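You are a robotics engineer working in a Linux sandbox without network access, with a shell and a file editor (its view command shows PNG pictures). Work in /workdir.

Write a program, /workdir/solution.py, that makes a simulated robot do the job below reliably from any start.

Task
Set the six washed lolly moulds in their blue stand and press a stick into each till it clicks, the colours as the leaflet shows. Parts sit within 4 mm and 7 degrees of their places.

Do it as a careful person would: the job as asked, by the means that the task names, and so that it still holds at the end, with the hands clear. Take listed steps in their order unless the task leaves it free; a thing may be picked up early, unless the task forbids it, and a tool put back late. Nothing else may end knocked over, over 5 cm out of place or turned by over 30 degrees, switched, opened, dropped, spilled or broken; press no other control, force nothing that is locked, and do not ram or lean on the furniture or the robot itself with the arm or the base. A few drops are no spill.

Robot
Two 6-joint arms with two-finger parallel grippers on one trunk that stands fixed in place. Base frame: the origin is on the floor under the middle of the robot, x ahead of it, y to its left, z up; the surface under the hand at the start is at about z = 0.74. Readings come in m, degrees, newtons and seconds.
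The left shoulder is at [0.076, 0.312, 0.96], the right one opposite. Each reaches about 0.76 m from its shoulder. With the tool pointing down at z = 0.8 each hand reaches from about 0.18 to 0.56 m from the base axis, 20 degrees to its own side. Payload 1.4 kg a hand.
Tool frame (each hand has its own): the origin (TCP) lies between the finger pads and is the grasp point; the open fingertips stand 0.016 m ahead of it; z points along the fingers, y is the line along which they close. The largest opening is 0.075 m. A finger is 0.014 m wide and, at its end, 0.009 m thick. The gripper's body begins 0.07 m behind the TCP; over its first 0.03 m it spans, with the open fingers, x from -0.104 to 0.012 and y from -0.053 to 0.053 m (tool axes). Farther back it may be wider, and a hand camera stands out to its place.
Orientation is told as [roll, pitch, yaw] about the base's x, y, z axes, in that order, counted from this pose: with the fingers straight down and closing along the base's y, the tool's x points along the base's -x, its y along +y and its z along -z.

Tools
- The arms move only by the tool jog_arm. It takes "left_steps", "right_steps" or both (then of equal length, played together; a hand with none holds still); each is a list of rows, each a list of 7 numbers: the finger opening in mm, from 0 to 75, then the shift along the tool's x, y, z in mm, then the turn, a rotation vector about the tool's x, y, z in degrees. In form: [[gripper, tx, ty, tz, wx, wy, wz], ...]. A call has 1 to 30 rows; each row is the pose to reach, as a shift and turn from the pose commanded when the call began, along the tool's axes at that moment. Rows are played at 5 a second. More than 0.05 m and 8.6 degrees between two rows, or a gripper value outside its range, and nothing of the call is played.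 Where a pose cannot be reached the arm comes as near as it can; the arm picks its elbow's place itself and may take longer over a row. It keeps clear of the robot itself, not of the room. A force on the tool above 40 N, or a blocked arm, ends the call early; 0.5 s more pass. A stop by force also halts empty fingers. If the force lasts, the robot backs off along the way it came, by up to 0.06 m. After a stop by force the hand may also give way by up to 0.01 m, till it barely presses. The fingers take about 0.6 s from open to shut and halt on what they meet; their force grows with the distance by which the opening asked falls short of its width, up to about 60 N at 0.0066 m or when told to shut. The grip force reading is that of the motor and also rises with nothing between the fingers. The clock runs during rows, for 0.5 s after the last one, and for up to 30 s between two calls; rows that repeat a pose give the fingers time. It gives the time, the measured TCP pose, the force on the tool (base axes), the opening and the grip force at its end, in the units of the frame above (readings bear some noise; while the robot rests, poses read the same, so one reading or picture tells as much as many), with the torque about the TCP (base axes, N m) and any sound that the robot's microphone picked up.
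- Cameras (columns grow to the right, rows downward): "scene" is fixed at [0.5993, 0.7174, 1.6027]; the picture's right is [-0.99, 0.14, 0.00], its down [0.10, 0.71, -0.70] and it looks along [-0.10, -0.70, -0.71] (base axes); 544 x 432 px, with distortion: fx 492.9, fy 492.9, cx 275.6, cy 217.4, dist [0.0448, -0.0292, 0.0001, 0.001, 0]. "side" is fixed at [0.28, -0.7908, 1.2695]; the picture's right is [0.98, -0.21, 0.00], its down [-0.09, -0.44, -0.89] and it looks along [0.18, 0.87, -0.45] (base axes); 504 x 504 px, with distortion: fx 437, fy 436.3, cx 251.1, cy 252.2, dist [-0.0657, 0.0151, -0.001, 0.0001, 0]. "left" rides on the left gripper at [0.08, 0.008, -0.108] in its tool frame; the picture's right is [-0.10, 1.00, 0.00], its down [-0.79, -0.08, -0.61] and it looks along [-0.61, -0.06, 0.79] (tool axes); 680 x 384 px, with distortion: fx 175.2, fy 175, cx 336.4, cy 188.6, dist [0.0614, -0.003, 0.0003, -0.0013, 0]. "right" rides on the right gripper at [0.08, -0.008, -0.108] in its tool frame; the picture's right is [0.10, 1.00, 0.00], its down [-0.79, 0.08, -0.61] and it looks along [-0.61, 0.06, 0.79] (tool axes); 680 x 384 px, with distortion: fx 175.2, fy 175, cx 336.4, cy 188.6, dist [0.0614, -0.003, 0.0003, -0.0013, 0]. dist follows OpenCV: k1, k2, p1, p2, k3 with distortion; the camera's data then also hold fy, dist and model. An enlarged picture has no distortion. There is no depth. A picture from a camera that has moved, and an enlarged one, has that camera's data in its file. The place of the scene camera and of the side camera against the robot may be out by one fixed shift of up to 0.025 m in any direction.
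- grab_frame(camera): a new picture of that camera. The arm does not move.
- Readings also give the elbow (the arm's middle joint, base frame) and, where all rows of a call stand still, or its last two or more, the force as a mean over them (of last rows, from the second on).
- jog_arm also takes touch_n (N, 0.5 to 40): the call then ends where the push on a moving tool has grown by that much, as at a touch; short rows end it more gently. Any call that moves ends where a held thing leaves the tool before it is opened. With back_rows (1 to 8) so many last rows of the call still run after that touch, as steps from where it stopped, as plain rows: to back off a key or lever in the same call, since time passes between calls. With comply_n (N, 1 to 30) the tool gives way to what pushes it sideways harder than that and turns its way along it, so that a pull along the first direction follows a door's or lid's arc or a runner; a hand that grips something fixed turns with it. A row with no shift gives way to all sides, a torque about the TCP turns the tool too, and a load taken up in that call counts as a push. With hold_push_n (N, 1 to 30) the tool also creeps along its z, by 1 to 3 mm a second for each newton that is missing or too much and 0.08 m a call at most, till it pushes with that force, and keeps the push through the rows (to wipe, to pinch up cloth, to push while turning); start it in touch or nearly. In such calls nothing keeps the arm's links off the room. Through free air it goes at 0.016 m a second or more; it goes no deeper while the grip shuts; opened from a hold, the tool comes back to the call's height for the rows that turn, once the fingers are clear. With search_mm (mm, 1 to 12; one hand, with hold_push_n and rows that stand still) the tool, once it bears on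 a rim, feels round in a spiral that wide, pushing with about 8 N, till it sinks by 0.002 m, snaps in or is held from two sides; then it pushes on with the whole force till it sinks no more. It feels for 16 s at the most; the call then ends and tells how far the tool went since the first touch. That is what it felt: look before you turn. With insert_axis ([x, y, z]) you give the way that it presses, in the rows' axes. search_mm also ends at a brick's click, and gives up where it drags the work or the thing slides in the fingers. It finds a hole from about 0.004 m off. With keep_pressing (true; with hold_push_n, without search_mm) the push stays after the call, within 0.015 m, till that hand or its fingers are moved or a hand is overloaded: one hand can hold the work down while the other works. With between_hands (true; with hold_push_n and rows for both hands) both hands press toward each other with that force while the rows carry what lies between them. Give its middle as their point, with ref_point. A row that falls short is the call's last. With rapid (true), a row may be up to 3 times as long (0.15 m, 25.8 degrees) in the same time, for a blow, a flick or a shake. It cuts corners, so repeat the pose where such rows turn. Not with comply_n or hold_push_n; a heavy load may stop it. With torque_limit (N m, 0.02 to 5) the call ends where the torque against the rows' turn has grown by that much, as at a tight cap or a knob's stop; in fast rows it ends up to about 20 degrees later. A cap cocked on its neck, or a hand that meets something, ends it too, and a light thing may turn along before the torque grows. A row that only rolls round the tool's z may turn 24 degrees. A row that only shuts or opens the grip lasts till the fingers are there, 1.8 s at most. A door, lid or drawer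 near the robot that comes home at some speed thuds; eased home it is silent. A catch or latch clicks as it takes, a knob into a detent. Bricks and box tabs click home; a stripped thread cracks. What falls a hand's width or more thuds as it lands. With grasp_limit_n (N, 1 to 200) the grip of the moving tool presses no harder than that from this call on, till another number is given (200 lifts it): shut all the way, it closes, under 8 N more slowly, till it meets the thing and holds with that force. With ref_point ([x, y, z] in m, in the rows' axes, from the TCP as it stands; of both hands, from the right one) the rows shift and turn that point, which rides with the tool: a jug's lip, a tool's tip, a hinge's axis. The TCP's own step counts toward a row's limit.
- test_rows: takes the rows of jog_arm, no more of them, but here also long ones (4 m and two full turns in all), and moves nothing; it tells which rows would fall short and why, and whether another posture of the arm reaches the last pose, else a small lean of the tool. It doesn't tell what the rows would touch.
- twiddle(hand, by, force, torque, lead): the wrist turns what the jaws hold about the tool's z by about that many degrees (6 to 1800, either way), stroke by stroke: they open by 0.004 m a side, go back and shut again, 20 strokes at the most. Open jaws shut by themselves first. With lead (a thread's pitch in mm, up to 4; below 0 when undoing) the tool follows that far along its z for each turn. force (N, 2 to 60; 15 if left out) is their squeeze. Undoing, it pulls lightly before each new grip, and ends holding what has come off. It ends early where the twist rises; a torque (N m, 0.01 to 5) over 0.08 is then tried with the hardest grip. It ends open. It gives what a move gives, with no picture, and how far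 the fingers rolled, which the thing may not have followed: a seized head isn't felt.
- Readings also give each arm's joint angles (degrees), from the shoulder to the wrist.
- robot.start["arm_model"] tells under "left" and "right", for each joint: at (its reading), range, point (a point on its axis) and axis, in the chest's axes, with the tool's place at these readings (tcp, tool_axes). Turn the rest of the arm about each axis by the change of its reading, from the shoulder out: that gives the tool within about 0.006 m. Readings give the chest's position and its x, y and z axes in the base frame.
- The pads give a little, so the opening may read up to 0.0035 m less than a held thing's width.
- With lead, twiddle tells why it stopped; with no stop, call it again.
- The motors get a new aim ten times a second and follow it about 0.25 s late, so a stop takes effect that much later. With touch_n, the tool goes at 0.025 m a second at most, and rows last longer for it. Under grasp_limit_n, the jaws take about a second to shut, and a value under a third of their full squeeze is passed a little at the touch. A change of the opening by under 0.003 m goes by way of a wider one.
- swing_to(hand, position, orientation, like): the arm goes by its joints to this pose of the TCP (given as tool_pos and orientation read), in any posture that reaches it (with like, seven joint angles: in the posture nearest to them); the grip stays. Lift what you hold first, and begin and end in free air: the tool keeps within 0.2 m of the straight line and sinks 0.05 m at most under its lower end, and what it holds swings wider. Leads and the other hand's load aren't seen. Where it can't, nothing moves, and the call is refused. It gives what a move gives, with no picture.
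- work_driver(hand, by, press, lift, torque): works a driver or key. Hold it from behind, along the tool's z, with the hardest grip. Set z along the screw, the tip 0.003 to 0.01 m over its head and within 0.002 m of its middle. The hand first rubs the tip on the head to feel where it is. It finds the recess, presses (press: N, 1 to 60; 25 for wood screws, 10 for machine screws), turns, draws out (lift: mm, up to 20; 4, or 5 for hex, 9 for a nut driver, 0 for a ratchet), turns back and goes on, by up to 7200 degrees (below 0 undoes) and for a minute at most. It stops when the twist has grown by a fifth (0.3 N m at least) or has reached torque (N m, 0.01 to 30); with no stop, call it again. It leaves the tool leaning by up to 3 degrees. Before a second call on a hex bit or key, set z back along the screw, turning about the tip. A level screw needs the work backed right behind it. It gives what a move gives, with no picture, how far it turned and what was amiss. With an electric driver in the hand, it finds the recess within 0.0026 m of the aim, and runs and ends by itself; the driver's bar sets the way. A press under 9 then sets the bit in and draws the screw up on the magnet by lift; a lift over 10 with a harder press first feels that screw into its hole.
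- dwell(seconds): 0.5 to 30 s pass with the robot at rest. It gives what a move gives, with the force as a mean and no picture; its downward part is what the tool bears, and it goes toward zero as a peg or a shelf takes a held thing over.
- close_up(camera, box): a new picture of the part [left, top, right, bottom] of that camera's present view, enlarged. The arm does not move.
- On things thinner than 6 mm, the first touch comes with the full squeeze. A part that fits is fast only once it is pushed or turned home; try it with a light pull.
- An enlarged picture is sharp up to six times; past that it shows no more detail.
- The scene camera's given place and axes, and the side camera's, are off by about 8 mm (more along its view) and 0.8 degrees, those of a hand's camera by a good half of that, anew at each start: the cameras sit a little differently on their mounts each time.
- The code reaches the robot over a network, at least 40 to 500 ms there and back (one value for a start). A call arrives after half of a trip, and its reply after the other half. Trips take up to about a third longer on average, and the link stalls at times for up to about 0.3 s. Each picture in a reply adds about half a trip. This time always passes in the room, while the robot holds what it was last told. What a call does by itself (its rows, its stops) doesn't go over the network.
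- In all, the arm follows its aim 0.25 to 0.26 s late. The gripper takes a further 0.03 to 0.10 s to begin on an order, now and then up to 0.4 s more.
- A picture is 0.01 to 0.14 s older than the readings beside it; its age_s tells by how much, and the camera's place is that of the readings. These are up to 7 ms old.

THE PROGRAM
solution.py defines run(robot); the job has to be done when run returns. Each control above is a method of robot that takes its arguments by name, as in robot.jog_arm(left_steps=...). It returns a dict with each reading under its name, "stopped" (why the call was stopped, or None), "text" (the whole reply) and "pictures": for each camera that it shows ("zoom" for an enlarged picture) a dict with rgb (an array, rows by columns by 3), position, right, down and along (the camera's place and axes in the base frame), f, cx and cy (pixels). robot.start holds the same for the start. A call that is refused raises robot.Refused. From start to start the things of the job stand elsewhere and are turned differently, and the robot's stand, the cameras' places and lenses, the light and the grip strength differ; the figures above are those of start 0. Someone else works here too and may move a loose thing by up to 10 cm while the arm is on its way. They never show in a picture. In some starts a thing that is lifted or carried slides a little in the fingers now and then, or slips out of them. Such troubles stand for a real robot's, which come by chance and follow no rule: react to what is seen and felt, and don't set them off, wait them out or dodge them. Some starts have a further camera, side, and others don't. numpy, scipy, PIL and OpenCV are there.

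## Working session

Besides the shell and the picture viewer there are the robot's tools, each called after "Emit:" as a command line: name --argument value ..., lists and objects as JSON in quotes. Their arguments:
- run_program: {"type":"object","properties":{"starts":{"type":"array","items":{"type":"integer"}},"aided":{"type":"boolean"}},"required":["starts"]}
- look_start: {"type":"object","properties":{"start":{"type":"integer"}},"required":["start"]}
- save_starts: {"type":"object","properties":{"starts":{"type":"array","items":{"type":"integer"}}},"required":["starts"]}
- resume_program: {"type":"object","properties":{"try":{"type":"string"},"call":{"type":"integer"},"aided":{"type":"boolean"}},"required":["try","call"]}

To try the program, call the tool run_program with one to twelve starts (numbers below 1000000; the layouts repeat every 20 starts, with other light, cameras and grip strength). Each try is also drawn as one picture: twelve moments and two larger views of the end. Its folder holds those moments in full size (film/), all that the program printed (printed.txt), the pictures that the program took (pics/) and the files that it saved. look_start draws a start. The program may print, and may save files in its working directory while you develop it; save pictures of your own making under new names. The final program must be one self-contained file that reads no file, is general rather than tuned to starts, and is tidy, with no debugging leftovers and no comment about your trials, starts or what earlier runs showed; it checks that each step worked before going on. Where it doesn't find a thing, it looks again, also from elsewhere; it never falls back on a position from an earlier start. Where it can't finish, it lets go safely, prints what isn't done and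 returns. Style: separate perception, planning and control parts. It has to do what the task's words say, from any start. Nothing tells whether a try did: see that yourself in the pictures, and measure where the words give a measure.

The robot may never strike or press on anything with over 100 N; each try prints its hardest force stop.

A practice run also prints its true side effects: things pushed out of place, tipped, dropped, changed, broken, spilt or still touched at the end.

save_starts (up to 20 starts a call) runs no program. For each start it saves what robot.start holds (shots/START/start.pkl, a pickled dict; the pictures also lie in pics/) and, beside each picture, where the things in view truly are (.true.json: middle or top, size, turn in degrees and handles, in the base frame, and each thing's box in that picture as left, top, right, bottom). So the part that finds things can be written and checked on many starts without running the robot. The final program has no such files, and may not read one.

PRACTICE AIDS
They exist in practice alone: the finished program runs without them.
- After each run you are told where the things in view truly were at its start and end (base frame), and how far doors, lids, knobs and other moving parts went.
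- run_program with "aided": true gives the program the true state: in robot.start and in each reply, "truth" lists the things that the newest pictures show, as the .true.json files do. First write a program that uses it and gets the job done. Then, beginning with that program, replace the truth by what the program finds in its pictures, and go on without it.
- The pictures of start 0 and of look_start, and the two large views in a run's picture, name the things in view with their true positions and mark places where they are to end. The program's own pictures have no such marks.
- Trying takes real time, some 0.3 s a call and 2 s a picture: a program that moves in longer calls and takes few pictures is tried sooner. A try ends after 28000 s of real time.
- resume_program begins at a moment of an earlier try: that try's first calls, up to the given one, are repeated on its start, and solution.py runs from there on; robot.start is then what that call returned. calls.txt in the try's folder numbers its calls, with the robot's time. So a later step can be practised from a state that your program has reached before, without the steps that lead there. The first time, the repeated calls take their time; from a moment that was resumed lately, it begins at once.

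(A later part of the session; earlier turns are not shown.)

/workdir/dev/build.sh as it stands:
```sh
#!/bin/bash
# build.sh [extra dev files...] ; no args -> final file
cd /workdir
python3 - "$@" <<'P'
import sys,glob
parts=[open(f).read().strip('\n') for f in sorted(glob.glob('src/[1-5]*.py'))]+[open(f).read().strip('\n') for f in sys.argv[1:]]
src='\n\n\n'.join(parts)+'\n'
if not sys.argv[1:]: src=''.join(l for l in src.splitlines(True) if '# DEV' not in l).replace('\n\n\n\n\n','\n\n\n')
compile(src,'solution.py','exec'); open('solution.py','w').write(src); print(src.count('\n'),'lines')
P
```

```bash
cd /workdir && cat src/3_planning.py
```

```text
# ======================================================================================
# Planning
# ======================================================================================

GRIP_POINT = MM * np.array([-1, 0, 4])
HOLE_ORDER = (2, 1, 0, 5, 4, 3)
RACK_HEIGHT = 53 * MM
BOARD_SHIFT = 40 * MM
SHALLOWER = 6 * MM
STAND_OFF = 45 * MM
HOVER = 12 * MM
ROOMY = 15 * MM
TIGHT = 2.5 * MM
SIDE_VIEW = 18 * DEG
MOST_LEAN = 68 * DEG
PASS_COST = 3
HEAD_LEANS = np.r_[-60:20:10, 20:61:5]
PASSING_LEANS = np.r_[-100:141:10]
SHANK_LEANS = np.r_[-100:-49:10, 80:181:10]
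SPINS = np.array([pose(swung(spin, 0)) for spin in range(0, 360, 10)])
SHOULDER_DEGREE = DEG * np.array([0, 1, 0, 0, 0, 0])


def seat_in_stand(kind, hole):
    return HOLES[hole] + (0 if kind is MOULD else RIM_HEIGHT * UP)


class Scene:
    """What is known of the room. It is levelled on the stand as that was first seen."""

    def __init__(self, feet):
        self.trunk = Body(Hull(np.vstack([foot + TRUNK for foot in feet]), 40 * MM), np.eye(4))
        self.stand = None
        self.colours = None
        self.parts = []
        self.joined = {}
        self.racks = []
        self.cradles = []

    @property
    def floor(self):
        return self.stand.pose[2, 3] - STAND_HEIGHT if self.stand else SURFACE_HEIGHT + 0.12

    def bodies(self, *without):
        """All that is known, but for some things and the cradles in which these lie."""
        stand = [self.stand] if self.stand else []
        cradles = [cradle for cradle in self.cradles
                   if not any(thing and within(cradle.pose, thing.pose, 10 * MM, 10 * DEG) for thing in without)]
        return [body for body in [self.trunk] + stand + self.racks + cradles + self.parts if body not in without]

    def seat(self, kind, hole):
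        """The pose in which a part is to end."""
        return self.stand.pose @ pose(pos=seat_in_stand(kind, hole))

    def seated(self, kind, hole):
        return next((part for part in self.parts if part.kind is kind and part.hole == hole), None)

    def open_holes(self):
        return [spot for hole, spot in enumerate(HOLES) if all(part.hole != hole for part in self.parts)]

    def free_seats(self, kind):
        return [hole for hole in HOLE_ORDER if self.due(kind, hole) and not self.seated(kind, hole)]

    def loose(self, colour):
        """The parts of a colour that are not home: the least troublesome and nearest to the stand first."""
        return sorted((part for part in self.parts if part.colour == colour and not part.done),
                      key=lambda part: (part.setbacks, np.linalg.norm(part.pose[:3, 3] - self.stand.pose[:3, 3])))

    def lacks(self, colour):
        """For how many parts of a colour the place is not known."""
        total = len(HOLES) - len(self.joined) if colour == "white" else 1
        return total - sum(part.colour == colour for part in self.parts)

    def missing(self):
        """The kinds and colours of the parts whose place is not known, and how many of each."""
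        wanted = [(MOULD, "white")]
        wanted += [(LOLLY if colour in self.joined.values() else STICK, colour) for colour in STICK_COLOURS]
        return [(kind, colour, self.lacks(colour)) for kind, colour in wanted if self.lacks(colour)]

    def undone(self):
        """The kinds and holes that are still to do, in working order."""
        done = {(part.kind, part.hole) for part in self.parts if part.done}
        return [(kind, hole) for kind, hole in product(KINDS, HOLE_ORDER)
                if (kind, hole) not in done and (kind is LOLLY) == (hole in self.joined)]

    def due(self, kind, hole):
        """Whether a step is still to do, with nothing to be done before it."""
        return (kind, hole) in self.undone() and (kind is not STICK or self.seated(MOULD, hole) is not None)

    def join(self, stick, hole):
        """Note that a stick has clicked into the mould in a hole: from now on the two are one part."""
        self.parts.remove(self.seated(MOULD, hole))
        self.joined[hole], stick.kind = stick.colour, LOLLY

    def split(self, lolly):
        """Note that a lolly has lost its mould."""
        del self.joined[self.colours.index(lolly.colour)]
        lolly.kind = STICK

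    def move_stand(self, T, held):
        """The stand is cleated to the board: where it has shifted a little, all on the board has come along."""
        if np.linalg.norm(T[:3, 3] - self.stand.pose[:3, 3]) < BOARD_SHIFT:
            motion = footprint(T) @ inverse(footprint(self.stand.pose))
            for body in self.racks + self.cradles + [part for part in self.parts if part not in held]:
                body.pose = motion @ body.pose
        self.stand.pose = T
        for part in self.parts:
            if part.hole is not None:
                part.pose = self.seat(part.kind, part.hole)

    def note_cradles(self):
        """Take it that each mould that lies level is in a cradle."""
        self.cradles = [Body(shape, squared(part.pose)) for part in self.parts for shape in CRADLE
                        if part.kind is MOULD and abs(part.pose[2, 2]) < 0.2]

    def note_racks(self):
        """Take it that a beam runs under each racked stick, on to its nearest neighbour."""
        spots = [part.pose[:3, 3] for part in self.parts if part.racked]
        pairs = {tuple(sorted(np.argsort(np.linalg.norm((spots - spot)[:, :2], axis=1))[:2])) for spot in spots}
        self.racks = []
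        for pair in pairs:
            a, b = spots[pair[0]], spots[pair[-1]]
            ends, sides = (-25 * MM, np.linalg.norm(b - a) + 25 * MM), (-14 * MM, 14 * MM)
            heading = np.arctan2(b[1] - a[1], b[0] - a[0]) / DEG
            beam = Hull(grid(ends, sides, (0, RACK_HEIGHT)))
            self.racks.append(Body(beam, pose(swung(heading, 0), (*a[:2], self.floor))))


def clearance(carried, tools, bodies, floor=-np.inf):
    """For each tool pose, how far what the tool carries keeps from the bodies and the floor, up to ROOMY."""
    room = np.full(len(tools), ROOMY)
    for mover in carried:
        poses = tools @ mover.pose
        corners = place(poses, mover.shape.corners)
        low, high = corners.min(1), corners.max(1)
        room = np.minimum(room, low[:, 2] - floor)
        for body in bodies:
            box = place(body.pose, body.shape.corners)
            near = np.flatnonzero(np.all((low < box.max(0) + ROOMY) & (high > box.min(0) - ROOMY), 1))
            if len(near):
                relative = inverse(body.pose) @ poses[near]
                room[near] = np.min([room[near], body.shape.distance(place(relative, mover.shape.skin)).min(1),
                                     mover.shape.distance(place(inverse(relative), body.shape.skin)).min(1)], 0)
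    return room


def wished_axes(arm, spots):
    """The tool's axes that suit an arm at some spots, each scaled by how much it matters: the tool leans
    away from the arm's foot, with the camera behind it."""
    outward = unit((spots - arm.chain.points[0]) * (1, 1, 0))
    sin, cos = np.sin(35 * DEG), np.cos(35 * DEG)
    return np.stack([-cos * outward - sin * UP, 0 * outward, 2 * (sin * outward - cos * UP)], -1) / 3


def comfort(arm, ways):
    """How easily an arm reaches each way (a few tool poses in a row); -inf where it does not."""
    scores = np.sum(wished_axes(arm, ways[..., :3, 3]) * ways[..., :3, :3], (-2, -1)).min(1)
    tried = scores > 0.25
    if tried.any():
        q, reached = arm.chain.solve(ways[tried].reshape(-1, 4, 4))
        scores[tried] += np.where(reached, arm.chain.ease(q), -np.inf).reshape(-1, ways.shape[1]).min(1)
    return np.where(tried, scores, -np.inf)


def roominess(room):
    return np.where(room > TIGHT, 2 * np.sqrt(np.abs(room) / ROOMY) - 2, -np.inf)


def best_way(arm, ways, carried, bodies, floor, bonus=0.0):
    """The score and the index of the way that is easiest to reach and clearest."""
    bounds, best = comfort(arm, ways) + bonus, (-np.inf, None)
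    order = np.argsort(-bounds)
    for first in range(0, len(order), 4):
        some = order[first:first + 4]
        if bounds[some[0]] <= best[0]:
            break
        room = clearance(carried, ways[some].reshape(-1, 4, 4), bodies, floor).reshape(len(some), -1).min(1)
        best = max([best, *zip(bounds[some] + roominess(room), some)], key=lambda entry: entry[0])
    return best


def opening_for(kind, height):
    """The opening with which the fingers go round a part, and leave it."""
    return max(2 * kind.shape.radius(height) + 18 * MM, 34 * MM)


def grasps(kind, height, leans, bonus, depths=(0,)):
    """Tool poses in a part's frame at which the open hand keeps off the part, each with its bonus."""
    tools = np.array([backed(pose(aim(0, lean), height * UP) @ pose(pos=-GRIP_POINT), depth)
                      for depth in depths for lean in leans])
    bonus = np.concatenate([bonus - depth / SHALLOWER for depth in depths])
    room = clearance(hand_bodies(opening_for(kind, height)), tools, [Body(kind.shape, np.eye(4))])
    good = (room > 1.5 * MM) & np.isfinite(bonus)
    return (SPINS @ tools[good, None]).reshape(-1, 4, 4), np.repeat(bonus[good], len(SPINS))


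def grip_height(grip):
    """Where along its axis a part is held."""
    return place(inverse(grip), GRIP_POINT)[2]


def backed(tool, distance=STAND_OFF):
    return tool @ pose(pos=-distance * UP)


def approach(tools):
    """For each of some tool poses, the way from the stand-off to it."""
    return np.stack([backed(tools), tools], 1)


def lift_of(part):
    """The shift that lifts a part free; one that stands may have its foot in a hole."""
    axis = part.pose[:3, 2]
    return (HOVER - part.shape.low) * axis if angle(axis, UP) < 45 * DEG else 35 * MM * UP


def rise_of(part):
    """How far over its seat a part is lined up: its foot then clears the rims of the seated moulds."""
    return (HOVER - part.shape.low + (RIM_HEIGHT if part.kind is MOULD else 0)) * UP


def best_put(arm, scene, part, grip, hole):
    """The score and the pose, turned as suits the arm, in which a part that is held so is to end.
    The hand's camera has to see the part from the side, and the seat under it."""
    if angle(arm.mount[:3, 3] - grip[:3, 3], grip[:3, 2]) < SIDE_VIEW or angle(grip[:3, 2], -UP) > MOST_LEAN:
        return -np.inf, None
    seats = scene.seat(part.kind, hole) @ SPINS
    down = seats @ inverse(grip)
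    ways = np.stack([shifted(down, rise_of(part)), down, backed(down)], 1)
    hand = hand_bodies(opening_for(part.kind, grip_height(grip)))
    score, index = best_way(arm, ways, hand, scene.bodies(part), scene.floor)
    return score, None if index is None else seats[index]


def plan_put(arm, scene, hole):
    """The pose in which the held part is to end; None if the arm cannot put it there."""
    return best_put(arm, scene, arm.part, arm.grip, hole)[1] if grip_height(arm.grip) > 0 else None


def head_grasps(arm, scene, part, hole, depths=(0,)):
    """The grasps at a part's head with which an arm can put it in its hole."""
    head = part.kind.head
    grips = [inverse(pose(aim(0, lean), head * UP) @ pose(pos=-GRIP_POINT)) for lean in HEAD_LEANS]
    scores = np.array([best_put(arm, scene, part, grip, hole)[0] for grip in grips])
    return head, *grasps(part.kind, head, HEAD_LEANS, scores - np.abs(HEAD_LEANS - 25) / 40, depths)


def passing_grasps(kind, height, depths=(0,)):
    """The grasps at one end of a part that leave the other end free for the other hand."""
    leans, wished = (SHANK_LEANS, 110) if height < 0 else (PASSING_LEANS, 50)
    off_centre = abs(height - kind.shanks[0]) / (20 * MM) if height < 0 else 0
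    return height, *grasps(kind, height, leans, -np.abs(np.abs(leans) - wished) / 40 - off_centre, depths)


@dataclass
class Grasp:
    """A hand's pose in a part's frame, and the opening with which it goes there."""
    arm: object
    tool: np.ndarray
    opening: float


def repetition(failed, tools):
    """A penalty for each tool pose that grips where a failed one did, and more if it also leans the same way."""
    penalty = np.zeros(len(tools))
    for tool in failed:
        shift, tilt = np.linalg.norm(gap(tool, tools).reshape(-1, 2, 3), axis=2).T
        penalty += (shift < 12 * MM) * (2 + 2 * (tilt < 20 * DEG))
    return penalty


def plan_pick(arms, scene, part, hole, failed=()):
    """The best grasp with which an arm can bring the part home or else pass it on; None if there is none."""
    kind, depths = part.kind, (0, SHALLOWER)
    floor = min(scene.floor, cloud([part])[:, 2].min() + 2 * MM)
    best = -np.inf, None
    for arm in arms:
        choices = [(0, head_grasps(arm, scene, part, hole, depths))]
        choices += [(PASS_COST * (1 + (height > 0)), passing_grasps(kind, height, depths))
                    for height in kind.shanks + (kind.head,)]
        for cost, (height, options, bonus) in choices:
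            if len(options) and bonus.max() + 2 - cost > best[0]:
                tools, opening = part.pose @ options, opening_for(kind, height)
                ways = np.stack([backed(tools), tools, shifted(tools, lift_of(part))], 1)
                score, index = best_way(arm, ways, hand_bodies(opening), scene.bodies(part), floor,
                                        bonus - cost - repetition(failed, tools))
                if score > best[0]:
                    best = score, Grasp(arm, options[index], opening)
    return best[1]


def offers(giver, scene):
    """Poses low over the work in which an arm can hold out its part, and how easily."""
    spots = scene.stand.pose[:3, 3] + grid((-0.07, -0.01), (-0.05, 0.01, 0.07), (0.11, 0.15))
    tools = []
    for spot in spots:
        attitudes = grid(giver.chain.bearing(spot) + np.r_[-40:41:20], range(20, 81, 15), range(-90, 91, 18))
        rots = Rotation.from_euler("ZYZ", attitudes * (1, -1, -1), degrees=True).as_matrix() @ TOOL_DOWN
        tools += [pose(rot, spot - rot @ giver.grip[:3, 3]) for rot in rots]
    tools = np.array(tools)
    scores = comfort(giver, approach(tools)) - 5 * (tools[:, 2, 3] - spots[0, 2])
    return tools[np.isfinite(scores)], scores[np.isfinite(scores)]


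def plan_meeting(giver, taker, scene, hole):
    """The best way to pass the held part on: the giver's pose and the taker's grasp; None if there is none."""
    part, kind = giver.part, giver.part.kind
    held_at = grip_height(giver.grip)
    height, options, bonus = (head_grasps(taker, scene, part, hole) if held_at < 0
                              else passing_grasps(kind, kind.shanks[0]))
    giving, taking = hand_bodies(opening_for(kind, held_at)), hand_bodies(opening_for(kind, height))
    facing = (giver.grip @ options)[:, 2, 2]
    options, bonus = options[facing < 0.2], (bonus - facing)[facing < 0.2]
    bonus += 2 * roominess(clearance(taking, giver.grip @ options, giving))
    tools, scores = offers(giver, scene)
    parts = tools @ giver.grip
    wished = np.swapaxes(parts[:, :3, :3], 1, 2) @ wished_axes(taker, parts[:, :3, 3])
    hopes = scores[:, None] + bonus + wished.reshape(-1, 9) @ options[:, :3, :3].reshape(-1, 9).T
    i, j = np.unravel_index(np.argsort(-hopes, axis=None)[:min(3000, np.isfinite(hopes).sum())], hopes.shape)
    tools, takes, options = tools[i], parts[i] @ options[j], options[j]
    totals = scores[i] + bonus[j] + comfort(taker, approach(takes))
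    for k in np.argsort(-totals)[:min(300, np.isfinite(totals).sum())]:
        if all(clearance(hand, approach(tool[None])[0], scene.bodies(part), scene.floor).min() >= ROOMY
               for hand, tool in ((giving, tools[k]), (taking, takes[k]))):
            return tools[k], Grasp(taker, options[k], opening_for(kind, height))
    return None


def plan_park(arm):
    """A pose beside the work that leaves it free for the other arm."""
    foot = arm.chain.points[0]
    spot = foot + (0.23, np.sign(foot[1]) * 0.16, 0.08)
    return pose(aim(arm.chain.bearing(spot), 20), spot)


def plan_view(arm, scene, target, distance, azimuth=0, tilt=20, roll=0):
    """A clear pose, as near as may be to the wished attitude, from which the hand's camera sees the target."""
    changes = grid((0, -15, 15, -30, 30), (0, -10, 10, 20, 30, 40))
    azimuth += arm.chain.bearing(target)
    tools = np.array([backed(pose(aim(azimuth + a, tilt + t) @ turn(roll * DEG * UP), target), distance)
                      for a, t in changes])
    q, good = arm.chain.solve(tools)
    good &= clearance(arm.carried(), tools, scene.bodies(arm.part), scene.floor) >= ROOMY
    costs = np.linalg.norm(changes, axis=1) - 25 * arm.chain.ease(q)
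    return tools[good][costs[good].argmin()] if good.any() else None


def plan_route(arm, scene, goal, others):
    """Joint angles that lead an arm to a true pose, over whatever is in the way; None if there is no way."""
    (end,), (reached,) = arm.chain.solve(goal[None], spare=0.3)
    if not reached:
        return None
    carried, bodies, best = arm.carried(), scene.bodies(arm.part) + others, None
    for first, second in sorted(product((0, 6, 13, 22), repeat=2), key=sum):
        corners = np.array([arm.q, arm.q - first * SHOULDER_DEGREE, end - second * SHOULDER_DEGREE, end])
        legs = [np.linspace(a, b, int(np.abs(b - a).max() / (1.5 * DEG)) + 1, endpoint=False)
                for a, b in zip(corners, corners[1:]) if np.any(a != b)]
        route = np.vstack(legs + [end])
        tools = arm.chain.true(route)[0]
        room = clearance(carried, tools, bodies, scene.floor)
        wished = [np.linalg.norm(tools[:, :3, 3] - tools[k, :3, 3], axis=1) / 4 + room[k] for k in (0, -1)]
        lack = np.max(np.minimum(np.min(wished, 0), ROOMY) - room)
        if best is None or lack < best[0]:
            best = lack, route
        if lack < 1 * MM:
            break
    return best[1] if best[0] < 10 * MM else None


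def lowered(arm, scene, tool):
    """A tool pose brought straight down until the hand or what it holds is about to touch the board."""
    return shifted(tool, (scene.floor + 3 * MM - cloud(arm.carried(tool))[:, 2].min()) * UP)


def plan_set_down(arm, scene):
    """A tool pose at which the held part, as level as may be, touches a free place of the board; or None."""
    spots = scene.stand.pose[:3, 3] + grid((-0.02, 0.02, 0.06, 0.1), steps(0.28, 0.04), (0,))
    tools = np.array([lowered(arm, scene, pose(aim(arm.chain.bearing(spot), tilt), spot))
                      for spot, tilt in product(spots, (15, 35, 55))])
    ways = np.stack([shifted(tools, 0.07 * UP), tools, backed(tools)], 1)
    index = best_way(arm, ways, arm.carried(), scene.bodies(arm.part), -np.inf, -np.abs(tools @ arm.grip)[:, 2, 2])[1]
    return None if index is None else tools[index]
```

```bash
cd /workdir && cat src/4_control.py; cat dev/x_lolly.py; ls runs | tail -5
```

```text
# ======================================================================================
# Control
# ======================================================================================

WIDE_OPEN = 75 * MM
EMPTY = 1.5 * MM
GENTLE_GRIPS = (7, 20, 35)
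FULL_GRIP = 200
ROW_SHIFT = 45 * MM
ROW_TURN = 7.5 * DEG
ROWS_PER_CALL = 30
STRAIGHT_ELBOW = 45 * DEG


class Trouble(Exception):
    """A step did not work out."""


def camera_pose(picture):
    axes = np.array([picture["right"], picture["down"], picture["along"]]).T
    return pose(Rotation.from_matrix(axes).as_matrix(), picture["position"])


class Arm:
    """One arm with its hand and camera. Callers give and get true poses."""

    def __init__(self, robot, side):
        self.robot, self.side = robot, side
        self.chain = Chain(robot.start, side)
        self.note(robot.start)
        self.opening = WIDE_OPEN
        self.lens = robot.start["pictures"][side]
        self.told_mount = self.mount = inverse(self.reading) @ camera_pose(self.lens)
        self.gains = np.ones(3, np.float32)
        self.partner = self.part = self.grip = None
        self.snapped = False

    def note(self, reply):
        rot = Rotation.from_euler("xyz", reply[f"{self.side}_orientation"], degrees=True).as_matrix()
        self.q = DEG * np.array(reply[f"{self.side}_joint angles"])[self.chain.used]
        self.note_pose(pose(rot @ TOOL_DOWN, reply[f"{self.side}_tool_pos"]))
        self.width = float(np.clip(reply[f"{self.side}_gripper_width"], 0, WIDE_OPEN))
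        self.force = np.array(reply[f"{self.side}_ft_force"])  # DEV

    def note_pose(self, reading):
        self.reading = reading
        self.q = self.chain.joints_at(reading, self.q)

    @property
    def tool(self):
        return self.chain.true(self.q[None])[0][0]

    @property
    def has_lost(self):
        return self.part is not None and self.width < EMPTY

    def carried(self, tool=np.eye(4)):
        """The hand and what it holds."""
        held = [Body(self.part.shape, tool @ self.grip)] if self.part else []
        return hand_bodies(self.width, tool) + held

    def hold(self, part):
        self.part, self.grip = part, inverse(self.tool) @ part.pose

    def play(self, readings, **options):
        """Play rows that lead through these read poses. The motors' lag at the start carries over."""
        relative = inverse(self.reading) @ np.array(readings)
        rows = np.c_[np.full(len(relative), self.opening / MM), relative[:, :3, 3] / MM,
                     Rotation.from_matrix(relative[:, :3, :3]).as_rotvec(degrees=True)]
        try:
            reply = self.robot.jog_arm(**{f"{self.side}_steps": rows.round(3).tolist()}, **options)
        except self.robot.Refused as refusal:
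            raise Trouble(f"a move of the {self.side} arm was refused: {refusal}") from refusal
        self.note(reply)
        self.partner.note(reply)
        if self.part:
            self.part.pose = self.tool @ self.grip
        self.snapped |= any(sound in str(reply.get("heard")) for sound in ("snap", "click"))
        if reply["stopped"] or "heard" in reply or "out of reach" in reply["text"]: print("reply", self.side, reply["stopped"], reply.get("heard"), self.width, self.force, self.tool[:3, 3], [v for k, v in reply.items() if "reach" in k])  # DEV
        return reply

    def follow(self, readings, pace=1.0, rest=0, **options):
        """Move along a finely sampled path of read poses, and rest some rows at its end. Gives the last reply."""
        moves = gap(readings[:-1], readings[1:])
        rows = np.max(np.linalg.norm(moves.reshape(-1, 2, 3), axis=2) / (ROW_SHIFT, ROW_TURN), 1)
        passed = np.r_[0, np.cumsum(rows + 1e-9)]
        times = np.linspace(0, 1, int(1.35 * passed[-1] / pace) + 2)[1:]
        eased = times - 0.3 * np.sin(2 * np.pi * times) / (2 * np.pi)
        spots = np.interp(passed[-1] * eased, passed, range(len(passed)))
        before = np.minimum(spots.astype(int), len(moves) - 1)
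        path = [twisted(readings[i], moves[i] * (spot - i)) for i, spot in zip(before, spots)]
        path += path[-1:] * rest
        for first in range(0, len(path), ROWS_PER_CALL):
            reply = self.play(path[first:first + ROWS_PER_CALL], **options)
            if reply["stopped"] or "out of reach" in reply["text"]:
                break
        return reply

    def reading_for(self, goal):
        (q,), (reached,) = self.chain.solve(goal[None], spare=0.0)
        if not reached:
            raise Trouble(f"a pose is out of the {self.side} arm's reach")
        return self.chain.read(q[None])[0][0]

    def reach(self, goal, pace=0.5, **options):
        """Move straight to a true pose. Gives the reply."""
        return self.follow(np.array([self.reading, self.reading_for(goal)]), pace, **options)

    def check(self, reply):
        if reply["stopped"]:
            raise Trouble(f"the {self.side} arm was stopped: {reply['stopped']}")
        if "out of reach" in reply["text"]:
            raise Trouble(f"the {self.side} arm fell short of its goal")
        if self.has_lost:
            raise Trouble(f"the {self.part.name} slipped out of the {self.side} hand")

    def go(self, goal, pace=0.5, **options):
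        self.check(self.reach(goal, pace, **options))

    def back_off(self, start):
        """Go straight to a pose and on along the way that the fingers came, as far as the arm reaches."""
        if not within(self.tool, start, 5 * MM, 5 * DEG):
            self.reach(start)
        goals = np.array([backed(start, share * STAND_OFF) for share in (1, 0.75, 0.5)])
        for goal in goals[self.chain.solve(goals, spare=0.0)[1]][:1]:
            self.reach(goal)

    def travel(self, route):
        """Move along a route of joint angles. A nearly straight arm takes longer to come to rest."""
        rest = 6 if min(self.q[2], route[-1, 2]) < STRAIGHT_ELBOW else 2
        self.check(self.follow(self.chain.read(np.vstack([self.q, route]))[0], rest=rest))

    def settle(self, goal):
        """Make up for the joints' friction until the tool stands at the goal."""
        for _ in range(3):
            if within(self.tool, goal, 1.2 * MM, 1 * DEG):
                return
            self.go(goal)

    def set_fingers(self, opening, **options):
        self.opening = opening
        return self.play([self.reading], **options)

    def shut(self, gently=False):
        """Squeeze fully. Done gently, the grip grows in steps, so that the arm can give way to the thing."""
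        for limit in GENTLE_GRIPS if gently else ():
            self.set_fingers(0, grasp_limit_n=limit)
        if self.set_fingers(0, grasp_limit_n=FULL_GRIP)["stopped"]:
            self.set_fingers(0)

    def look(self, points=None, at_fingers=False):
        """An enlarged picture round the points, or of the whole view."""
        size = np.array(self.lens["rgb"].shape[1::-1], float)
        low, high = np.zeros(2), size
        if points is not None:
            local = place(inverse(self.tool @ self.mount), points)
            flat = np.clip(local[:, :2] / np.maximum(local[:, 2:], 0.02), -2, 2)
            flat *= 1 + self.lens.get("dist", [0])[0] * np.sum(flat ** 2, 1, keepdims=True)
            pixels = np.clip((self.lens["cx"], self.lens["cy"]) + self.lens["f"] * flat, 0, size)
            part = size * np.clip(np.max((np.ptp(pixels, axis=0) + 24) / size), 0.25, 1)
            low = np.clip((pixels.min(0) + pixels.max(0) - part) / 2, 0, size - part)
            high = low + part
        box = np.r_[low, high].round().astype(int).tolist()
        picture = self.robot.close_up(camera=self.side, box=box)["pictures"]["zoom"]
        self.note_pose(camera_pose(picture) @ inverse(self.told_mount))
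        tool = self.tool
        own_hand = [place(tool, body.shape.corners) for body in hand_bodies(self.width)[:3]]
        return View(picture, tool @ self.mount, self.gains, () if at_fingers else own_hand)

    def find_fingers(self):
        """Correct the camera's place on the hand by where it sees the fingers. Tells whether it saw them."""
        information, pull = [], []
        for opening in (30 * MM, WIDE_OPEN):
            self.set_fingers(opening)
            view = self.look(place(self.tool, grid((-0.03, 0.01), (-0.05, 0.05), (-0.03, 0.02))), at_fingers=True)
            fit = locate(view, FingerOutline(self.width), "black", self.tool, spread(6, 0.3), span=12 * MM)
            if fit.good(0.65):
                information.append(np.linalg.inv(fit.covariance))
                pull.append(information[-1] @ gap(self.tool, fit.pose))
        if len(pull) < 2:
            return False
        self.mount = inverse(twisted(self.tool, np.linalg.solve(sum(information), sum(pull)))) @ self.tool @ self.mount
        return True

    def learn(self, fit, known):
        """Calibrate on a thing of known pose, which the camera has just seen as in the fit."""
        tool = self.tool
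        lever = np.eye(6)
        lever[:3, 3:] = np.cross(tool[:3, 3] - fit.pose[:3, 3], np.eye(3))
        self.chain.learn(self.q, known @ inverse(fit.pose) @ tool, lever @ fit.covariance @ lever.T)
# ---- dev only: after a click, take the lolly out of its seat and let go, to practise the recovery
import random as _rnd, zlib as _zl
_leave = Job.leave
_st = {}
def _xleave(self, arm, hole):
    if not _st:
        rng = _st['rng'] = _rnd.Random(_zl.crc32(arm.lens['rgb'].tobytes()) + 5)
        _st['holes'] = rng.sample((0, 2, 3, 5), 3); _st['modes'] = ['lean'] * 2 + [rng.choice(['lean', 'board', 'board'])]; rng.shuffle(_st['modes'])
    part, rng, scene = arm.part, _st['rng'], self.scene
    if part.kind is not STICK or hole not in _st['holes']:
        return _leave(self, arm, hole)
    _st['holes'].remove(hole); mode = _st['modes'].pop(); scene.join(part, hole); seat = scene.seat(LOLLY, hole)
    if mode == 'lean':
        arm.reach(shifted(arm.tool, rng.uniform(51, 56) * MM * UP))
        foot = place(scene.stand.pose, HOLES[hole] - 2 * MM * UP); out = unit(place(scene.stand.pose, HOLES[hole]) - scene.stand.pose[:3, 3])
        out = turn(rng.uniform(-.5, .5) * UP) @ np.array([0, np.sign(out[1]), 0])
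        for a in (46, 40, 34, 28, 20):
            try: arm.reach(pose(pos=foot) @ pose(turn(np.cross(UP, out) * a * DEG)) @ pose(pos=-foot) @ arm.tool, touch_n=16); break
            except Trouble: pass
        self.release(arm)
    else:
        arm.reach(shifted(arm.tool, 150 * MM * UP))
        spot = np.array([rng.uniform(.44, .52), rng.uniform(.15, .2), scene.floor + .13]) + scene.stand.pose[:3, 3] * (1, 1, 0) - (.485, -.01, 0)
        tool = pose(aim(arm.chain.bearing(spot), 70), spot)
        try: self.travel(arm, shifted(tool, .06 * UP)); arm.reach(shifted(lowered(arm, scene, tool), .015 * UP), touch_n=10)
        except Trouble as t: print('TEST failed', t)
        self.release(arm)
    print(f"TEST {mode} {part.name} {angle(part.pose[:3, 2], UP) / DEG:.0f}")
    part.pose, part.hole, part.done = seat, hole, True
Job.leave = _xleave
038_start105
038_start106
038_start107
038_start108
038_start109
```

```bash
cd /workdir && dev/build.sh && grep -nE "_tb|dg\(|\.force|DEV|open\(|truth" solution.py; awk 'length>120{print FILENAME": "FNR}' solution.py; python3 -m pyflakes solution.py 2>&1 | head; cp solution.py solution_039.py; rm -rf src_039; cp -r src src_039
```

```text
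1982 lines
python3.13: No module named pyflakes
```

Emit:
run_program --starts '[212,213,214,215,216,217,218,219,220,221,222,223]'

```text
start 212: the program ran to its end; ended at 661 s after 413 calls; force stops 0; side effects: none; picture: runs/039_start212/film.png
truly, at the start (base frame, m): lolly mould middle [0.583, 0.325, 0.771], turned -90.0 degrees; lolly mould middle [0.583, 0.25, 0.771], turned -90.0 degrees; lolly mould middle [0.583, 0.175, 0.771], turned -90.0 degrees; lolly mould middle [0.413, 0.325, 0.771], turned -90.0 degrees; lolly mould middle [0.413, 0.25, 0.771], turned -90.0 degrees; lolly mould middle [0.413, 0.175, 0.771], turned -90.0 degrees; lolly stick middle [0.405, -0.31, 0.802], turned -90.0 degrees; lolly stick middle [0.405, -0.21, 0.802], turned -90.0 degrees; lolly stick middle [0.485, -0.31, 0.802], turned -90.0 degrees; lolly stick middle [0.565, -0.21, 0.802], turned -90.0 degrees; lolly stick middle [0.565, -0.31, 0.802], turned -90.0 degrees; lolly stick middle [0.485, -0.21, 0.802], turned -90.0 degrees
truly, at the end (base frame, m): lolly mould middle [0.449, 0.058, 0.803], turned 153.0 degrees; lolly mould middle [0.447, -0.077, 0.803], turned 128.0 degrees; lolly mould middle [0.521, -0.008, 0.803], turned 135.0 degrees; lolly mould middle [0.449, -0.01, 0.803], turned 125.0 degrees; lolly mould middle [0.521, 0.056, 0.803], turned 140.0 degrees; lolly mould middle [0.52, -0.078, 0.803], turned 134.0 degrees; lolly stick middle [0.521, 0.056, 0.838], turned -71.0 degrees; lolly stick middle [0.521, -0.008, 0.838], turned -104.0 degrees; lolly stick middle [0.52, -0.078, 0.838], turned -74.0 degrees; lolly stick middle [0.449, 0.058, 0.838], turned -61.0 degrees; lolly stick middle [0.449, -0.01, 0.838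], turned -61.0 degrees; lolly stick middle [0.447, -0.077, 0.838], turned -42.0 degrees
All six moulds stand with their sticks clicked in.

start 213: the program ran to its end; ended at 743 s after 407 calls; force stops 0; side effects: none; picture: runs/039_start213/film.png
truly, at the start (base frame, m): lolly mould middle [0.583, 0.325, 0.771], turned -90.0 degrees; lolly mould middle [0.583, 0.25, 0.771], turned -90.0 degrees; lolly mould middle [0.583, 0.175, 0.771], turned -90.0 degrees; lolly mould middle [0.413, 0.325, 0.771], turned -90.0 degrees; lolly mould middle [0.413, 0.25, 0.771], turned -90.0 degrees; lolly mould middle [0.413, 0.175, 0.771], turned -90.0 degrees; lolly stick middle [0.405, -0.31, 0.802], turned -90.0 degrees; lolly stick middle [0.405, -0.21, 0.802], turned -90.0 degrees; lolly stick middle [0.485, -0.31, 0.802], turned -90.0 degrees; lolly stick middle [0.565, -0.21, 0.802], turned -90.0 degrees; lolly stick middle [0.565, -0.31, 0.802], turned -90.0 degrees; lolly stick middle [0.485, -0.21, 0.802], turned -90.0 degrees; mould stand middle [0.485, -0.01, 0.783], turned -90.0 degrees; wooden draining board middle [0.505, -0.01, 0.771], turned -90.0 degrees
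truly, at the end (base frame, m): lolly mould middle [0.449, 0.056, 0.803], turned 144.0 degrees; lolly mould middle [0.448, -0.075, 0.803], turned 134.0 degrees; lolly mould middle [0.522, -0.01, 0.803], turned 131.0 degrees; lolly mould middle [0.449, -0.011, 0.803], turned 149.0 degrees; lolly mould middle [0.521, 0.056, 0.803], turned 135.0 degrees; lolly mould middle [0.519, -0.079, 0.803], turned 134.0 degrees; lolly stick middle [0.521, 0.056, 0.838], turned -32.0 degrees; lolly stick middle [0.522, -0.01, 0.838], turned -92.0 degrees; lolly stick middle [0.519, -0.079, 0.838], turned -77.0 degrees; lolly stick middle [0.449, 0.056, 0.838], turned -62.0 degrees; lolly stick middle [0.449, -0.011, 0.838], turned -60.0 degrees; lolly stick middle [0.448, -0.075, 0.838], turned -74.0 degrees
All six moulds stand with their sticks clicked in.

start 214: the program ran to its end; ended at 652 s after 394 calls; force stops 0; side effects: none; picture: runs/039_start214/film.png
truly, at the start (base frame, m): lolly mould middle [0.583, 0.325, 0.771], turned -90.0 degrees; lolly mould middle [0.583, 0.25, 0.771], turned -90.0 degrees; lolly mould middle [0.583, 0.175, 0.771], turned -90.0 degrees; lolly mould middle [0.413, 0.325, 0.771], turned -90.0 degrees; lolly mould middle [0.413, 0.25, 0.771], turned -90.0 degrees; lolly mould middle [0.413, 0.175, 0.771], turned -90.0 degrees; lolly stick middle [0.405, -0.31, 0.802], turned -90.0 degrees; lolly stick middle [0.405, -0.21, 0.802], turned -90.0 degrees; lolly stick middle [0.485, -0.31, 0.802], turned -90.0 degrees; lolly stick middle [0.565, -0.21, 0.802], turned -90.0 degrees; lolly stick middle [0.565, -0.31, 0.802], turned -90.0 degrees; lolly stick middle [0.485, -0.21, 0.802], turned -90.0 degrees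; mould stand middle [0.485, -0.01, 0.783], turned -90.0 degrees; wooden draining board middle [0.505, -0.01, 0.771], turned -90.0 degrees
truly, at the end (base frame, m): lolly mould middle [0.449, 0.058, 0.803], turned 147.0 degrees; lolly mould middle [0.451, -0.076, 0.803], turned -154.0 degrees; lolly mould middle [0.523, -0.009, 0.803], turned 131.0 degrees; lolly mould middle [0.45, -0.009, 0.803], turned 122.0 degrees; lolly mould middle [0.522, 0.058, 0.803], turned -147.0 degrees; lolly mould middle [0.52, -0.077, 0.803], turned 133.0 degrees; lolly stick middle [0.522, 0.058, 0.838], turned -69.0 degrees; lolly stick middle [0.523, -0.009, 0.838], turned -61.0 degrees; lolly stick middle [0.52, -0.077, 0.838], turned -77.0 degrees; lolly stick middle [0.449, 0.058, 0.838], turned -56.0 degrees; lolly stick middle [0.45, -0.009, 0.838], turned -71.0 degrees; lolly stick middle [0.451, -0.076, 0.838], turned -42.0 degrees
All six moulds stand with their sticks clicked in.

start 215: the program ran to its end; ended at 675 s after 411 calls; force stops 0; side effects: none; picture: runs/039_start215/film.png
truly, at the start (base frame, m): lolly mould middle [0.583, 0.325, 0.771], turned -90.0 degrees; lolly mould middle [0.583, 0.25, 0.771], turned -90.0 degrees; lolly mould middle [0.583, 0.175, 0.771], turned -90.0 degrees; lolly mould middle [0.413, 0.325, 0.771], turned -90.0 degrees; lolly mould middle [0.413, 0.25, 0.771], turned -90.0 degrees; lolly mould middle [0.413, 0.175, 0.771], turned -90.0 degrees; lolly stick middle [0.405, -0.31, 0.802], turned -90.0 degrees; lolly stick middle [0.405, -0.21, 0.802], turned -90.0 degrees; lolly stick middle [0.485, -0.31, 0.802], turned -90.0 degrees; lolly stick middle [0.565, -0.21, 0.802], turned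 -90.0 degrees; lolly stick middle [0.565, -0.31, 0.802], turned -90.0 degrees; lolly stick middle [0.485, -0.21, 0.802], turned -90.0 degrees
truly, at the end (base frame, m): lolly mould middle [0.447, 0.056, 0.803], turned 157.0 degrees; lolly mould middle [0.448, -0.076, 0.803], turned 128.0 degrees; lolly mould middle [0.521, -0.012, 0.803], turned 128.0 degrees; lolly mould middle [0.449, -0.012, 0.803], turned 124.0 degrees; lolly mould middle [0.519, 0.056, 0.803], turned -132.0 degrees; lolly mould middle [0.522, -0.079, 0.803], turned 133.0 degrees; lolly stick middle [0.519, 0.056, 0.838], turned -42.0 degrees; lolly stick middle [0.521, -0.012, 0.838], turned -73.0 degrees; lolly stick middle [0.522, -0.079, 0.838], turned -60.0 degrees; lolly stick middle [0.447, 0.056, 0.838], turned -60.0 degrees; lolly stick middle [0.449, -0.012, 0.838], turned -58.0 degrees; lolly stick middle [0.448, -0.076, 0.838], turned -81.0 degrees
All six moulds stand with their sticks clicked in.

start 216: the program ran to its end; ended at 770 s after 439 calls; force stops 0; side effects: none; picture: runs/039_start216/film.png
truly, at the start (base frame, m): lolly mould middle [0.583, 0.325, 0.771], turned -90.0 degrees; lolly mould middle [0.583, 0.25, 0.771], turned -90.0 degrees; lolly mould middle [0.583, 0.175, 0.771], turned -90.0 degrees; lolly mould middle [0.413, 0.325, 0.771], turned -90.0 degrees; lolly mould middle [0.413, 0.25, 0.771], turned -90.0 degrees; lolly mould middle [0.413, 0.175, 0.771], turned -90.0 degrees; lolly stick middle [0.405, -0.31, 0.802], turned -90.0 degrees; lolly stick middle [0.405, -0.21, 0.802], turned -90.0 degrees; lolly stick middle [0.485, -0.31, 0.802], turned -90.0 degrees; lolly stick middle [0.565, -0.21, 0.802],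 turned -90.0 degrees; lolly stick middle [0.565, -0.31, 0.802], turned -90.0 degrees; lolly stick middle [0.485, -0.21, 0.802], turned -90.0 degrees
truly, at the end (base frame, m): lolly mould middle [0.45, 0.058, 0.803], turned 145.0 degrees; lolly mould middle [0.449, -0.076, 0.803], turned 132.0 degrees; lolly mould middle [0.52, -0.01, 0.803], turned 122.0 degrees; lolly mould middle [0.45, -0.01, 0.803], turned 156.0 degrees; lolly mould middle [0.521, 0.056, 0.803], turned 132.0 degrees; lolly mould middle [0.521, -0.077, 0.803], turned 132.0 degrees; lolly stick middle [0.521, 0.056, 0.838], turned -21.0 degrees; lolly stick middle [0.52, -0.01, 0.838], turned -48.0 degrees; lolly stick middle [0.521, -0.077, 0.838], turned -56.0 degrees; lolly stick middle [0.45, 0.058, 0.838], turned -58.0 degrees; lolly stick middle [0.45, -0.01, 0.838], turned -68.0 degrees; lolly stick middle [0.449, -0.076, 0.838], turned -51.0 degrees
All six moulds stand with their sticks clicked in.

start 217: the program ran to its end; ended at 779 s after 413 calls; force stops 0; side effects: none; picture: runs/039_start217/film.png
truly, at the start (base frame, m): lolly mould middle [0.583, 0.325, 0.771], turned -90.0 degrees; lolly mould middle [0.583, 0.25, 0.771], turned -90.0 degrees; lolly mould middle [0.583, 0.175, 0.771], turned -90.0 degrees; lolly mould middle [0.413, 0.325, 0.771], turned -90.0 degrees; lolly mould middle [0.413, 0.25, 0.771], turned -90.0 degrees; lolly mould middle [0.413, 0.175, 0.771], turned -90.0 degrees; lolly stick middle [0.405, -0.31, 0.802], turned -90.0 degrees; lolly stick middle [0.405, -0.21, 0.802], turned -90.0 degrees; lolly stick middle [0.485, -0.31, 0.802], turned -90.0 degrees; lolly stick middle [0.565, -0.21, 0.802], turned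 -90.0 degrees; lolly stick middle [0.565, -0.31, 0.802], turned -90.0 degrees; lolly stick middle [0.485, -0.21, 0.802], turned -90.0 degrees
truly, at the end (base frame, m): lolly mould middle [0.448, 0.056, 0.803], turned 148.0 degrees; lolly mould middle [0.451, -0.076, 0.803], turned 126.0 degrees; lolly mould middle [0.523, -0.011, 0.803], turned 127.0 degrees; lolly mould middle [0.449, -0.009, 0.803], turned 125.0 degrees; lolly mould middle [0.52, 0.058, 0.803], turned -134.0 degrees; lolly mould middle [0.523, -0.076, 0.803], turned 135.0 degrees; lolly stick middle [0.52, 0.058, 0.838], turned -67.0 degrees; lolly stick middle [0.523, -0.011, 0.838], turned -57.0 degrees; lolly stick middle [0.523, -0.076, 0.838], turned -81.0 degrees; lolly stick middle [0.448, 0.056, 0.838], turned -57.0 degrees; lolly stick middle [0.449, -0.009, 0.838], turned -73.0 degrees; lolly stick middle [0.451, -0.076, 0.838], turned -67.0 degrees
All six moulds stand with their sticks clicked in.

start 218: the program ran to its end; ended at 788 s after 413 calls; force stops 0; side effects: none; picture: runs/039_start218/film.png
truly, at the start (base frame, m): lolly mould middle [0.583, 0.325, 0.771], turned -90.0 degrees; lolly mould middle [0.583, 0.25, 0.771], turned -90.0 degrees; lolly mould middle [0.583, 0.175, 0.771], turned -90.0 degrees; lolly mould middle [0.413, 0.325, 0.771], turned -90.0 degrees; lolly mould middle [0.413, 0.25, 0.771], turned -90.0 degrees; lolly mould middle [0.413, 0.175, 0.771], turned -90.0 degrees; lolly stick middle [0.405, -0.31, 0.802], turned -90.0 degrees; lolly stick middle [0.405, -0.21, 0.802], turned -90.0 degrees; lolly stick middle [0.485, -0.31, 0.802], turned -90.0 degrees; lolly stick middle [0.565, -0.21, 0.802], turned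 -90.0 degrees; lolly stick middle [0.565, -0.31, 0.802], turned -90.0 degrees; lolly stick middle [0.485, -0.21, 0.802], turned -90.0 degrees
truly, at the end (base frame, m): lolly mould middle [0.449, 0.057, 0.803], turned 145.0 degrees; lolly mould middle [0.451, -0.076, 0.803], turned 130.0 degrees; lolly mould middle [0.523, -0.011, 0.803], turned 136.0 degrees; lolly mould middle [0.449, -0.011, 0.803], turned 156.0 degrees; lolly mould middle [0.52, 0.056, 0.803], turned 136.0 degrees; lolly mould middle [0.523, -0.076, 0.803], turned 133.0 degrees; lolly stick middle [0.52, 0.056, 0.838], turned -21.0 degrees; lolly stick middle [0.523, -0.011, 0.838], turned -93.0 degrees; lolly stick middle [0.523, -0.076, 0.838], turned -58.0 degrees; lolly stick middle [0.449, 0.057, 0.838], turned -43.0 degrees; lolly stick middle [0.449, -0.011, 0.838], turned -74.0 degrees; lolly stick middle [0.451, -0.076, 0.838], turned -49.0 degrees
All six moulds stand with their sticks clicked in.

start 219: the program ran to its end; ended at 706 s after 391 calls; force stops 0; side effects: none; picture: runs/039_start219/film.png
truly, at the start (base frame, m): lolly mould middle [0.583, 0.325, 0.771], turned -90.0 degrees; lolly mould middle [0.583, 0.25, 0.771], turned -90.0 degrees; lolly mould middle [0.583, 0.175, 0.771], turned -90.0 degrees; lolly mould middle [0.413, 0.325, 0.771], turned -90.0 degrees; lolly mould middle [0.413, 0.25, 0.771], turned -90.0 degrees; lolly mould middle [0.413, 0.175, 0.771], turned -90.0 degrees; lolly stick middle [0.405, -0.31, 0.802], turned -90.0 degrees; lolly stick middle [0.405, -0.21, 0.802], turned -90.0 degrees; lolly stick middle [0.485, -0.31, 0.802], turned -90.0 degrees; lolly stick middle [0.565, -0.21, 0.802], turned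 -90.0 degrees; lolly stick middle [0.565, -0.31, 0.802], turned -90.0 degrees; lolly stick middle [0.485, -0.21, 0.802], turned -90.0 degrees; mould stand middle [0.485, -0.01, 0.783], turned -90.0 degrees; wooden draining board middle [0.505, -0.01, 0.771], turned -90.0 degrees
truly, at the end (base frame, m): lolly mould middle [0.448, 0.058, 0.803], turned 150.0 degrees; lolly mould middle [0.447, -0.076, 0.803], turned 127.0 degrees; lolly mould middle [0.52, -0.01, 0.803], turned 135.0 degrees; lolly mould middle [0.449, -0.01, 0.803], turned 125.0 degrees; lolly mould middle [0.521, 0.057, 0.803], turned -144.0 degrees; lolly mould middle [0.52, -0.075, 0.803], turned 135.0 degrees; lolly stick middle [0.521, 0.057, 0.838], turned -66.0 degrees; lolly stick middle [0.52, -0.01, 0.838], turned -99.0 degrees; lolly stick middle [0.52, -0.075, 0.838], turned -81.0 degrees; lolly stick middle [0.448, 0.058, 0.838], turned -115.0 degrees; lolly stick middle [0.449, -0.01, 0.838], turned -77.0 degrees; lolly stick middle [0.447, -0.076, 0.838], turned -42.0 degrees
All six moulds stand with their sticks clicked in.

start 220: the program ran to its end; ended at 772 s after 437 calls; force stops 0; side effects: none; picture: runs/039_start220/film.png
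truly, at the start (base frame, m): lolly mould middle [0.583, 0.325, 0.771], turned -90.0 degrees; lolly mould middle [0.583, 0.25, 0.771], turned -90.0 degrees; lolly mould middle [0.583, 0.175, 0.771], turned -90.0 degrees; lolly mould middle [0.413, 0.325, 0.771], turned -90.0 degrees; lolly mould middle [0.413, 0.25, 0.771], turned -90.0 degrees; lolly mould middle [0.413, 0.175, 0.771], turned -90.0 degrees; lolly stick middle [0.405, -0.31, 0.802], turned -90.0 degrees; lolly stick middle [0.405, -0.21, 0.802], turned -90.0 degrees; lolly stick middle [0.485, -0.31, 0.802], turned -90.0 degrees; lolly stick middle [0.565, -0.21, 0.802], turned -90.0 degrees; lolly stick middle [0.565, -0.31, 0.802], turned -90.0 degrees; lolly stick middle [0.485, -0.21, 0.802], turned -90.0 degrees
truly, at the end (base frame, m): lolly mould middle [0.45, 0.058, 0.803], turned 146.0 degrees; lolly mould middle [0.449, -0.075, 0.803], turned 133.0 degrees; lolly mould middle [0.522, -0.009, 0.803], turned 130.0 degrees; lolly mould middle [0.449, -0.009, 0.803], turned 128.0 degrees; lolly mould middle [0.52, 0.057, 0.803], turned -139.0 degrees; lolly mould middle [0.522, -0.076, 0.803], turned 139.0 degrees; lolly stick middle [0.52, 0.057, 0.838], turned -39.0 degrees; lolly stick middle [0.522, -0.009, 0.838], turned -99.0 degrees; lolly stick middle [0.522, -0.076, 0.838], turned -62.0 degrees; lolly stick middle [0.45, 0.058, 0.838], turned -50.0 degrees; lolly stick middle [0.449, -0.009, 0.838], turned -73.0 degrees; lolly stick middle [0.449, -0.075, 0.838], turned -49.0 degrees
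back middle mould: the white mould has slid in the fingers
All six moulds stand with their sticks clicked in.

start 221: the program ran to its end; ended at 774 s after 418 calls; force stops 0; side effects: none; picture: runs/039_start221/film.png
truly, at the start (base frame, m): lolly mould middle [0.583, 0.325, 0.771], turned -90.0 degrees; lolly mould middle [0.583, 0.25, 0.771], turned -90.0 degrees; lolly mould middle [0.583, 0.175, 0.771], turned -90.0 degrees; lolly mould middle [0.413, 0.325, 0.771], turned -90.0 degrees; lolly mould middle [0.413, 0.25, 0.771], turned -90.0 degrees; lolly mould middle [0.413, 0.175, 0.771], turned -90.0 degrees; lolly stick middle [0.405, -0.31, 0.802], turned -90.0 degrees; lolly stick middle [0.405, -0.21, 0.802], turned -90.0 degrees; lolly stick middle [0.485, -0.31, 0.802], turned -90.0 degrees; lolly stick middle [0.565, -0.21, 0.802], turned -90.0 degrees; lolly stick middle [0.565, -0.31, 0.802], turned -90.0 degrees; lolly stick middle [0.485, -0.21, 0.802], turned -90.0 degrees; mould stand middle [0.485, -0.01, 0.783], turned -90.0 degrees; wooden draining board middle [0.505, -0.01, 0.771], turned -90.0 degrees
truly, at the end (base frame, m): lolly mould middle [0.448, 0.056, 0.803], turned 145.0 degrees; lolly mould middle [0.447, -0.078, 0.803], turned 129.0 degrees; lolly mould middle [0.52, -0.011, 0.803], turned 127.0 degrees; lolly mould middle [0.448, -0.011, 0.803], turned 125.0 degrees; lolly mould middle [0.519, 0.056, 0.803], turned 135.0 degrees; lolly mould middle [0.519, -0.079, 0.803], turned 134.0 degrees; lolly stick middle [0.519, 0.056, 0.838], turned -61.0 degrees; lolly stick middle [0.52, -0.011, 0.838], turned -100.0 degrees; lolly stick middle [0.519, -0.079, 0.838], turned -103.0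 degrees; lolly stick middle [0.448, 0.056, 0.838], turned -75.0 degrees; lolly stick middle [0.448, -0.011, 0.838], turned -69.0 degrees; lolly stick middle [0.447, -0.078, 0.838], turned -43.0 degrees
All six moulds stand with their sticks clicked in.

start 222: the program ran to its end; ended at 826 s after 397 calls; force stops 0; side effects: none; picture: runs/039_start222/film.png
truly, at the start (base frame, m): lolly mould middle [0.583, 0.325, 0.771], turned -90.0 degrees; lolly mould middle [0.583, 0.25, 0.771], turned -90.0 degrees; lolly mould middle [0.583, 0.175, 0.771], turned -90.0 degrees; lolly mould middle [0.413, 0.325, 0.771], turned -90.0 degrees; lolly mould middle [0.413, 0.25, 0.771], turned -90.0 degrees; lolly mould middle [0.413, 0.175, 0.771], turned -90.0 degrees; lolly stick middle [0.405, -0.31, 0.802], turned -90.0 degrees; lolly stick middle [0.405, -0.21, 0.802], turned -90.0 degrees; lolly stick middle [0.485, -0.31, 0.802], turned -90.0 degrees; lolly stick middle [0.565, -0.21, 0.802], turned -90.0 degrees; lolly stick middle [0.565, -0.31, 0.802], turned -90.0 degrees; lolly stick middle [0.485, -0.21, 0.802], turned -90.0 degrees; mould stand middle [0.485, -0.01, 0.783], turned -90.0 degrees; wooden draining board middle [0.505, -0.01, 0.771], turned -90.0 degrees
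truly, at the end (base frame, m): lolly mould middle [0.45, 0.058, 0.803], turned 123.0 degrees; lolly mould middle [0.449, -0.077, 0.803], turned 144.0 degrees; lolly mould middle [0.523, -0.009, 0.803], turned 133.0 degrees; lolly mould middle [0.45, -0.01, 0.803], turned 143.0 degrees; lolly mould middle [0.519, 0.056, 0.803], turned 134.0 degrees; lolly mould middle [0.521, -0.077, 0.803], turned 134.0 degrees; lolly stick middle [0.519, 0.056, 0.838], turned -62.0 degrees; lolly stick middle [0.523, -0.009, 0.838], turned -100.0 degrees; lolly stick middle [0.521, -0.077, 0.838], turned -66.0 degrees; lolly stick middle [0.45, 0.058, 0.838], turned -53.0 degrees; lolly stick middle [0.45, -0.01, 0.838], turned -78.0 degrees; lolly stick middle [0.449, -0.077, 0.838], turned -44.0 degrees
back left mould: the white mould is not where it was expected
All six moulds stand with their sticks clicked in.

start 223: the program ran to its end; ended at 743 s after 409 calls; force stops 1, the hardest at 40 N; side effects: none; picture: runs/039_start223/film.png
truly, at the start (base frame, m): lolly mould middle [0.583, 0.325, 0.771], turned -90.0 degrees; lolly mould middle [0.583, 0.25, 0.771], turned -90.0 degrees; lolly mould middle [0.583, 0.175, 0.771], turned -90.0 degrees; lolly mould middle [0.413, 0.325, 0.771], turned -90.0 degrees; lolly mould middle [0.413, 0.25, 0.771], turned -90.0 degrees; lolly mould middle [0.413, 0.175, 0.771], turned -90.0 degrees; lolly stick middle [0.405, -0.31, 0.802], turned -90.0 degrees; lolly stick middle [0.405, -0.21, 0.802], turned -90.0 degrees; lolly stick middle [0.485, -0.31, 0.802], turned -90.0 degrees; lolly stick middle [0.565, -0.21, 0.802], turned -90.0 degrees; lolly stick middle [0.565, -0.31, 0.802], turned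 -90.0 degrees; lolly stick middle [0.485, -0.21, 0.802], turned -90.0 degrees
truly, at the end (base frame, m): lolly mould middle [0.449, 0.056, 0.803], turned 149.0 degrees; lolly mould middle [0.447, -0.076, 0.803], turned 146.0 degrees; lolly mould middle [0.52, -0.01, 0.803], turned 140.0 degrees; lolly mould middle [0.447, -0.008, 0.803], turned 134.0 degrees; lolly mould middle [0.519, 0.058, 0.803], turned 135.0 degrees; lolly mould middle [0.519, -0.076, 0.803], turned 134.0 degrees; lolly stick middle [0.519, 0.058, 0.838], turned -23.0 degrees; lolly stick middle [0.52, -0.01, 0.838], turned -100.0 degrees; lolly stick middle [0.519, -0.076, 0.838], turned -64.0 degrees; lolly stick middle [0.449, 0.056, 0.838], turned -80.0 degrees; lolly stick middle [0.447, -0.008, 0.838], turned -70.0 degrees; lolly stick middle [0.447, -0.076, 0.838], turned -68.0 degrees
All six moulds stand with their sticks clicked in.
```

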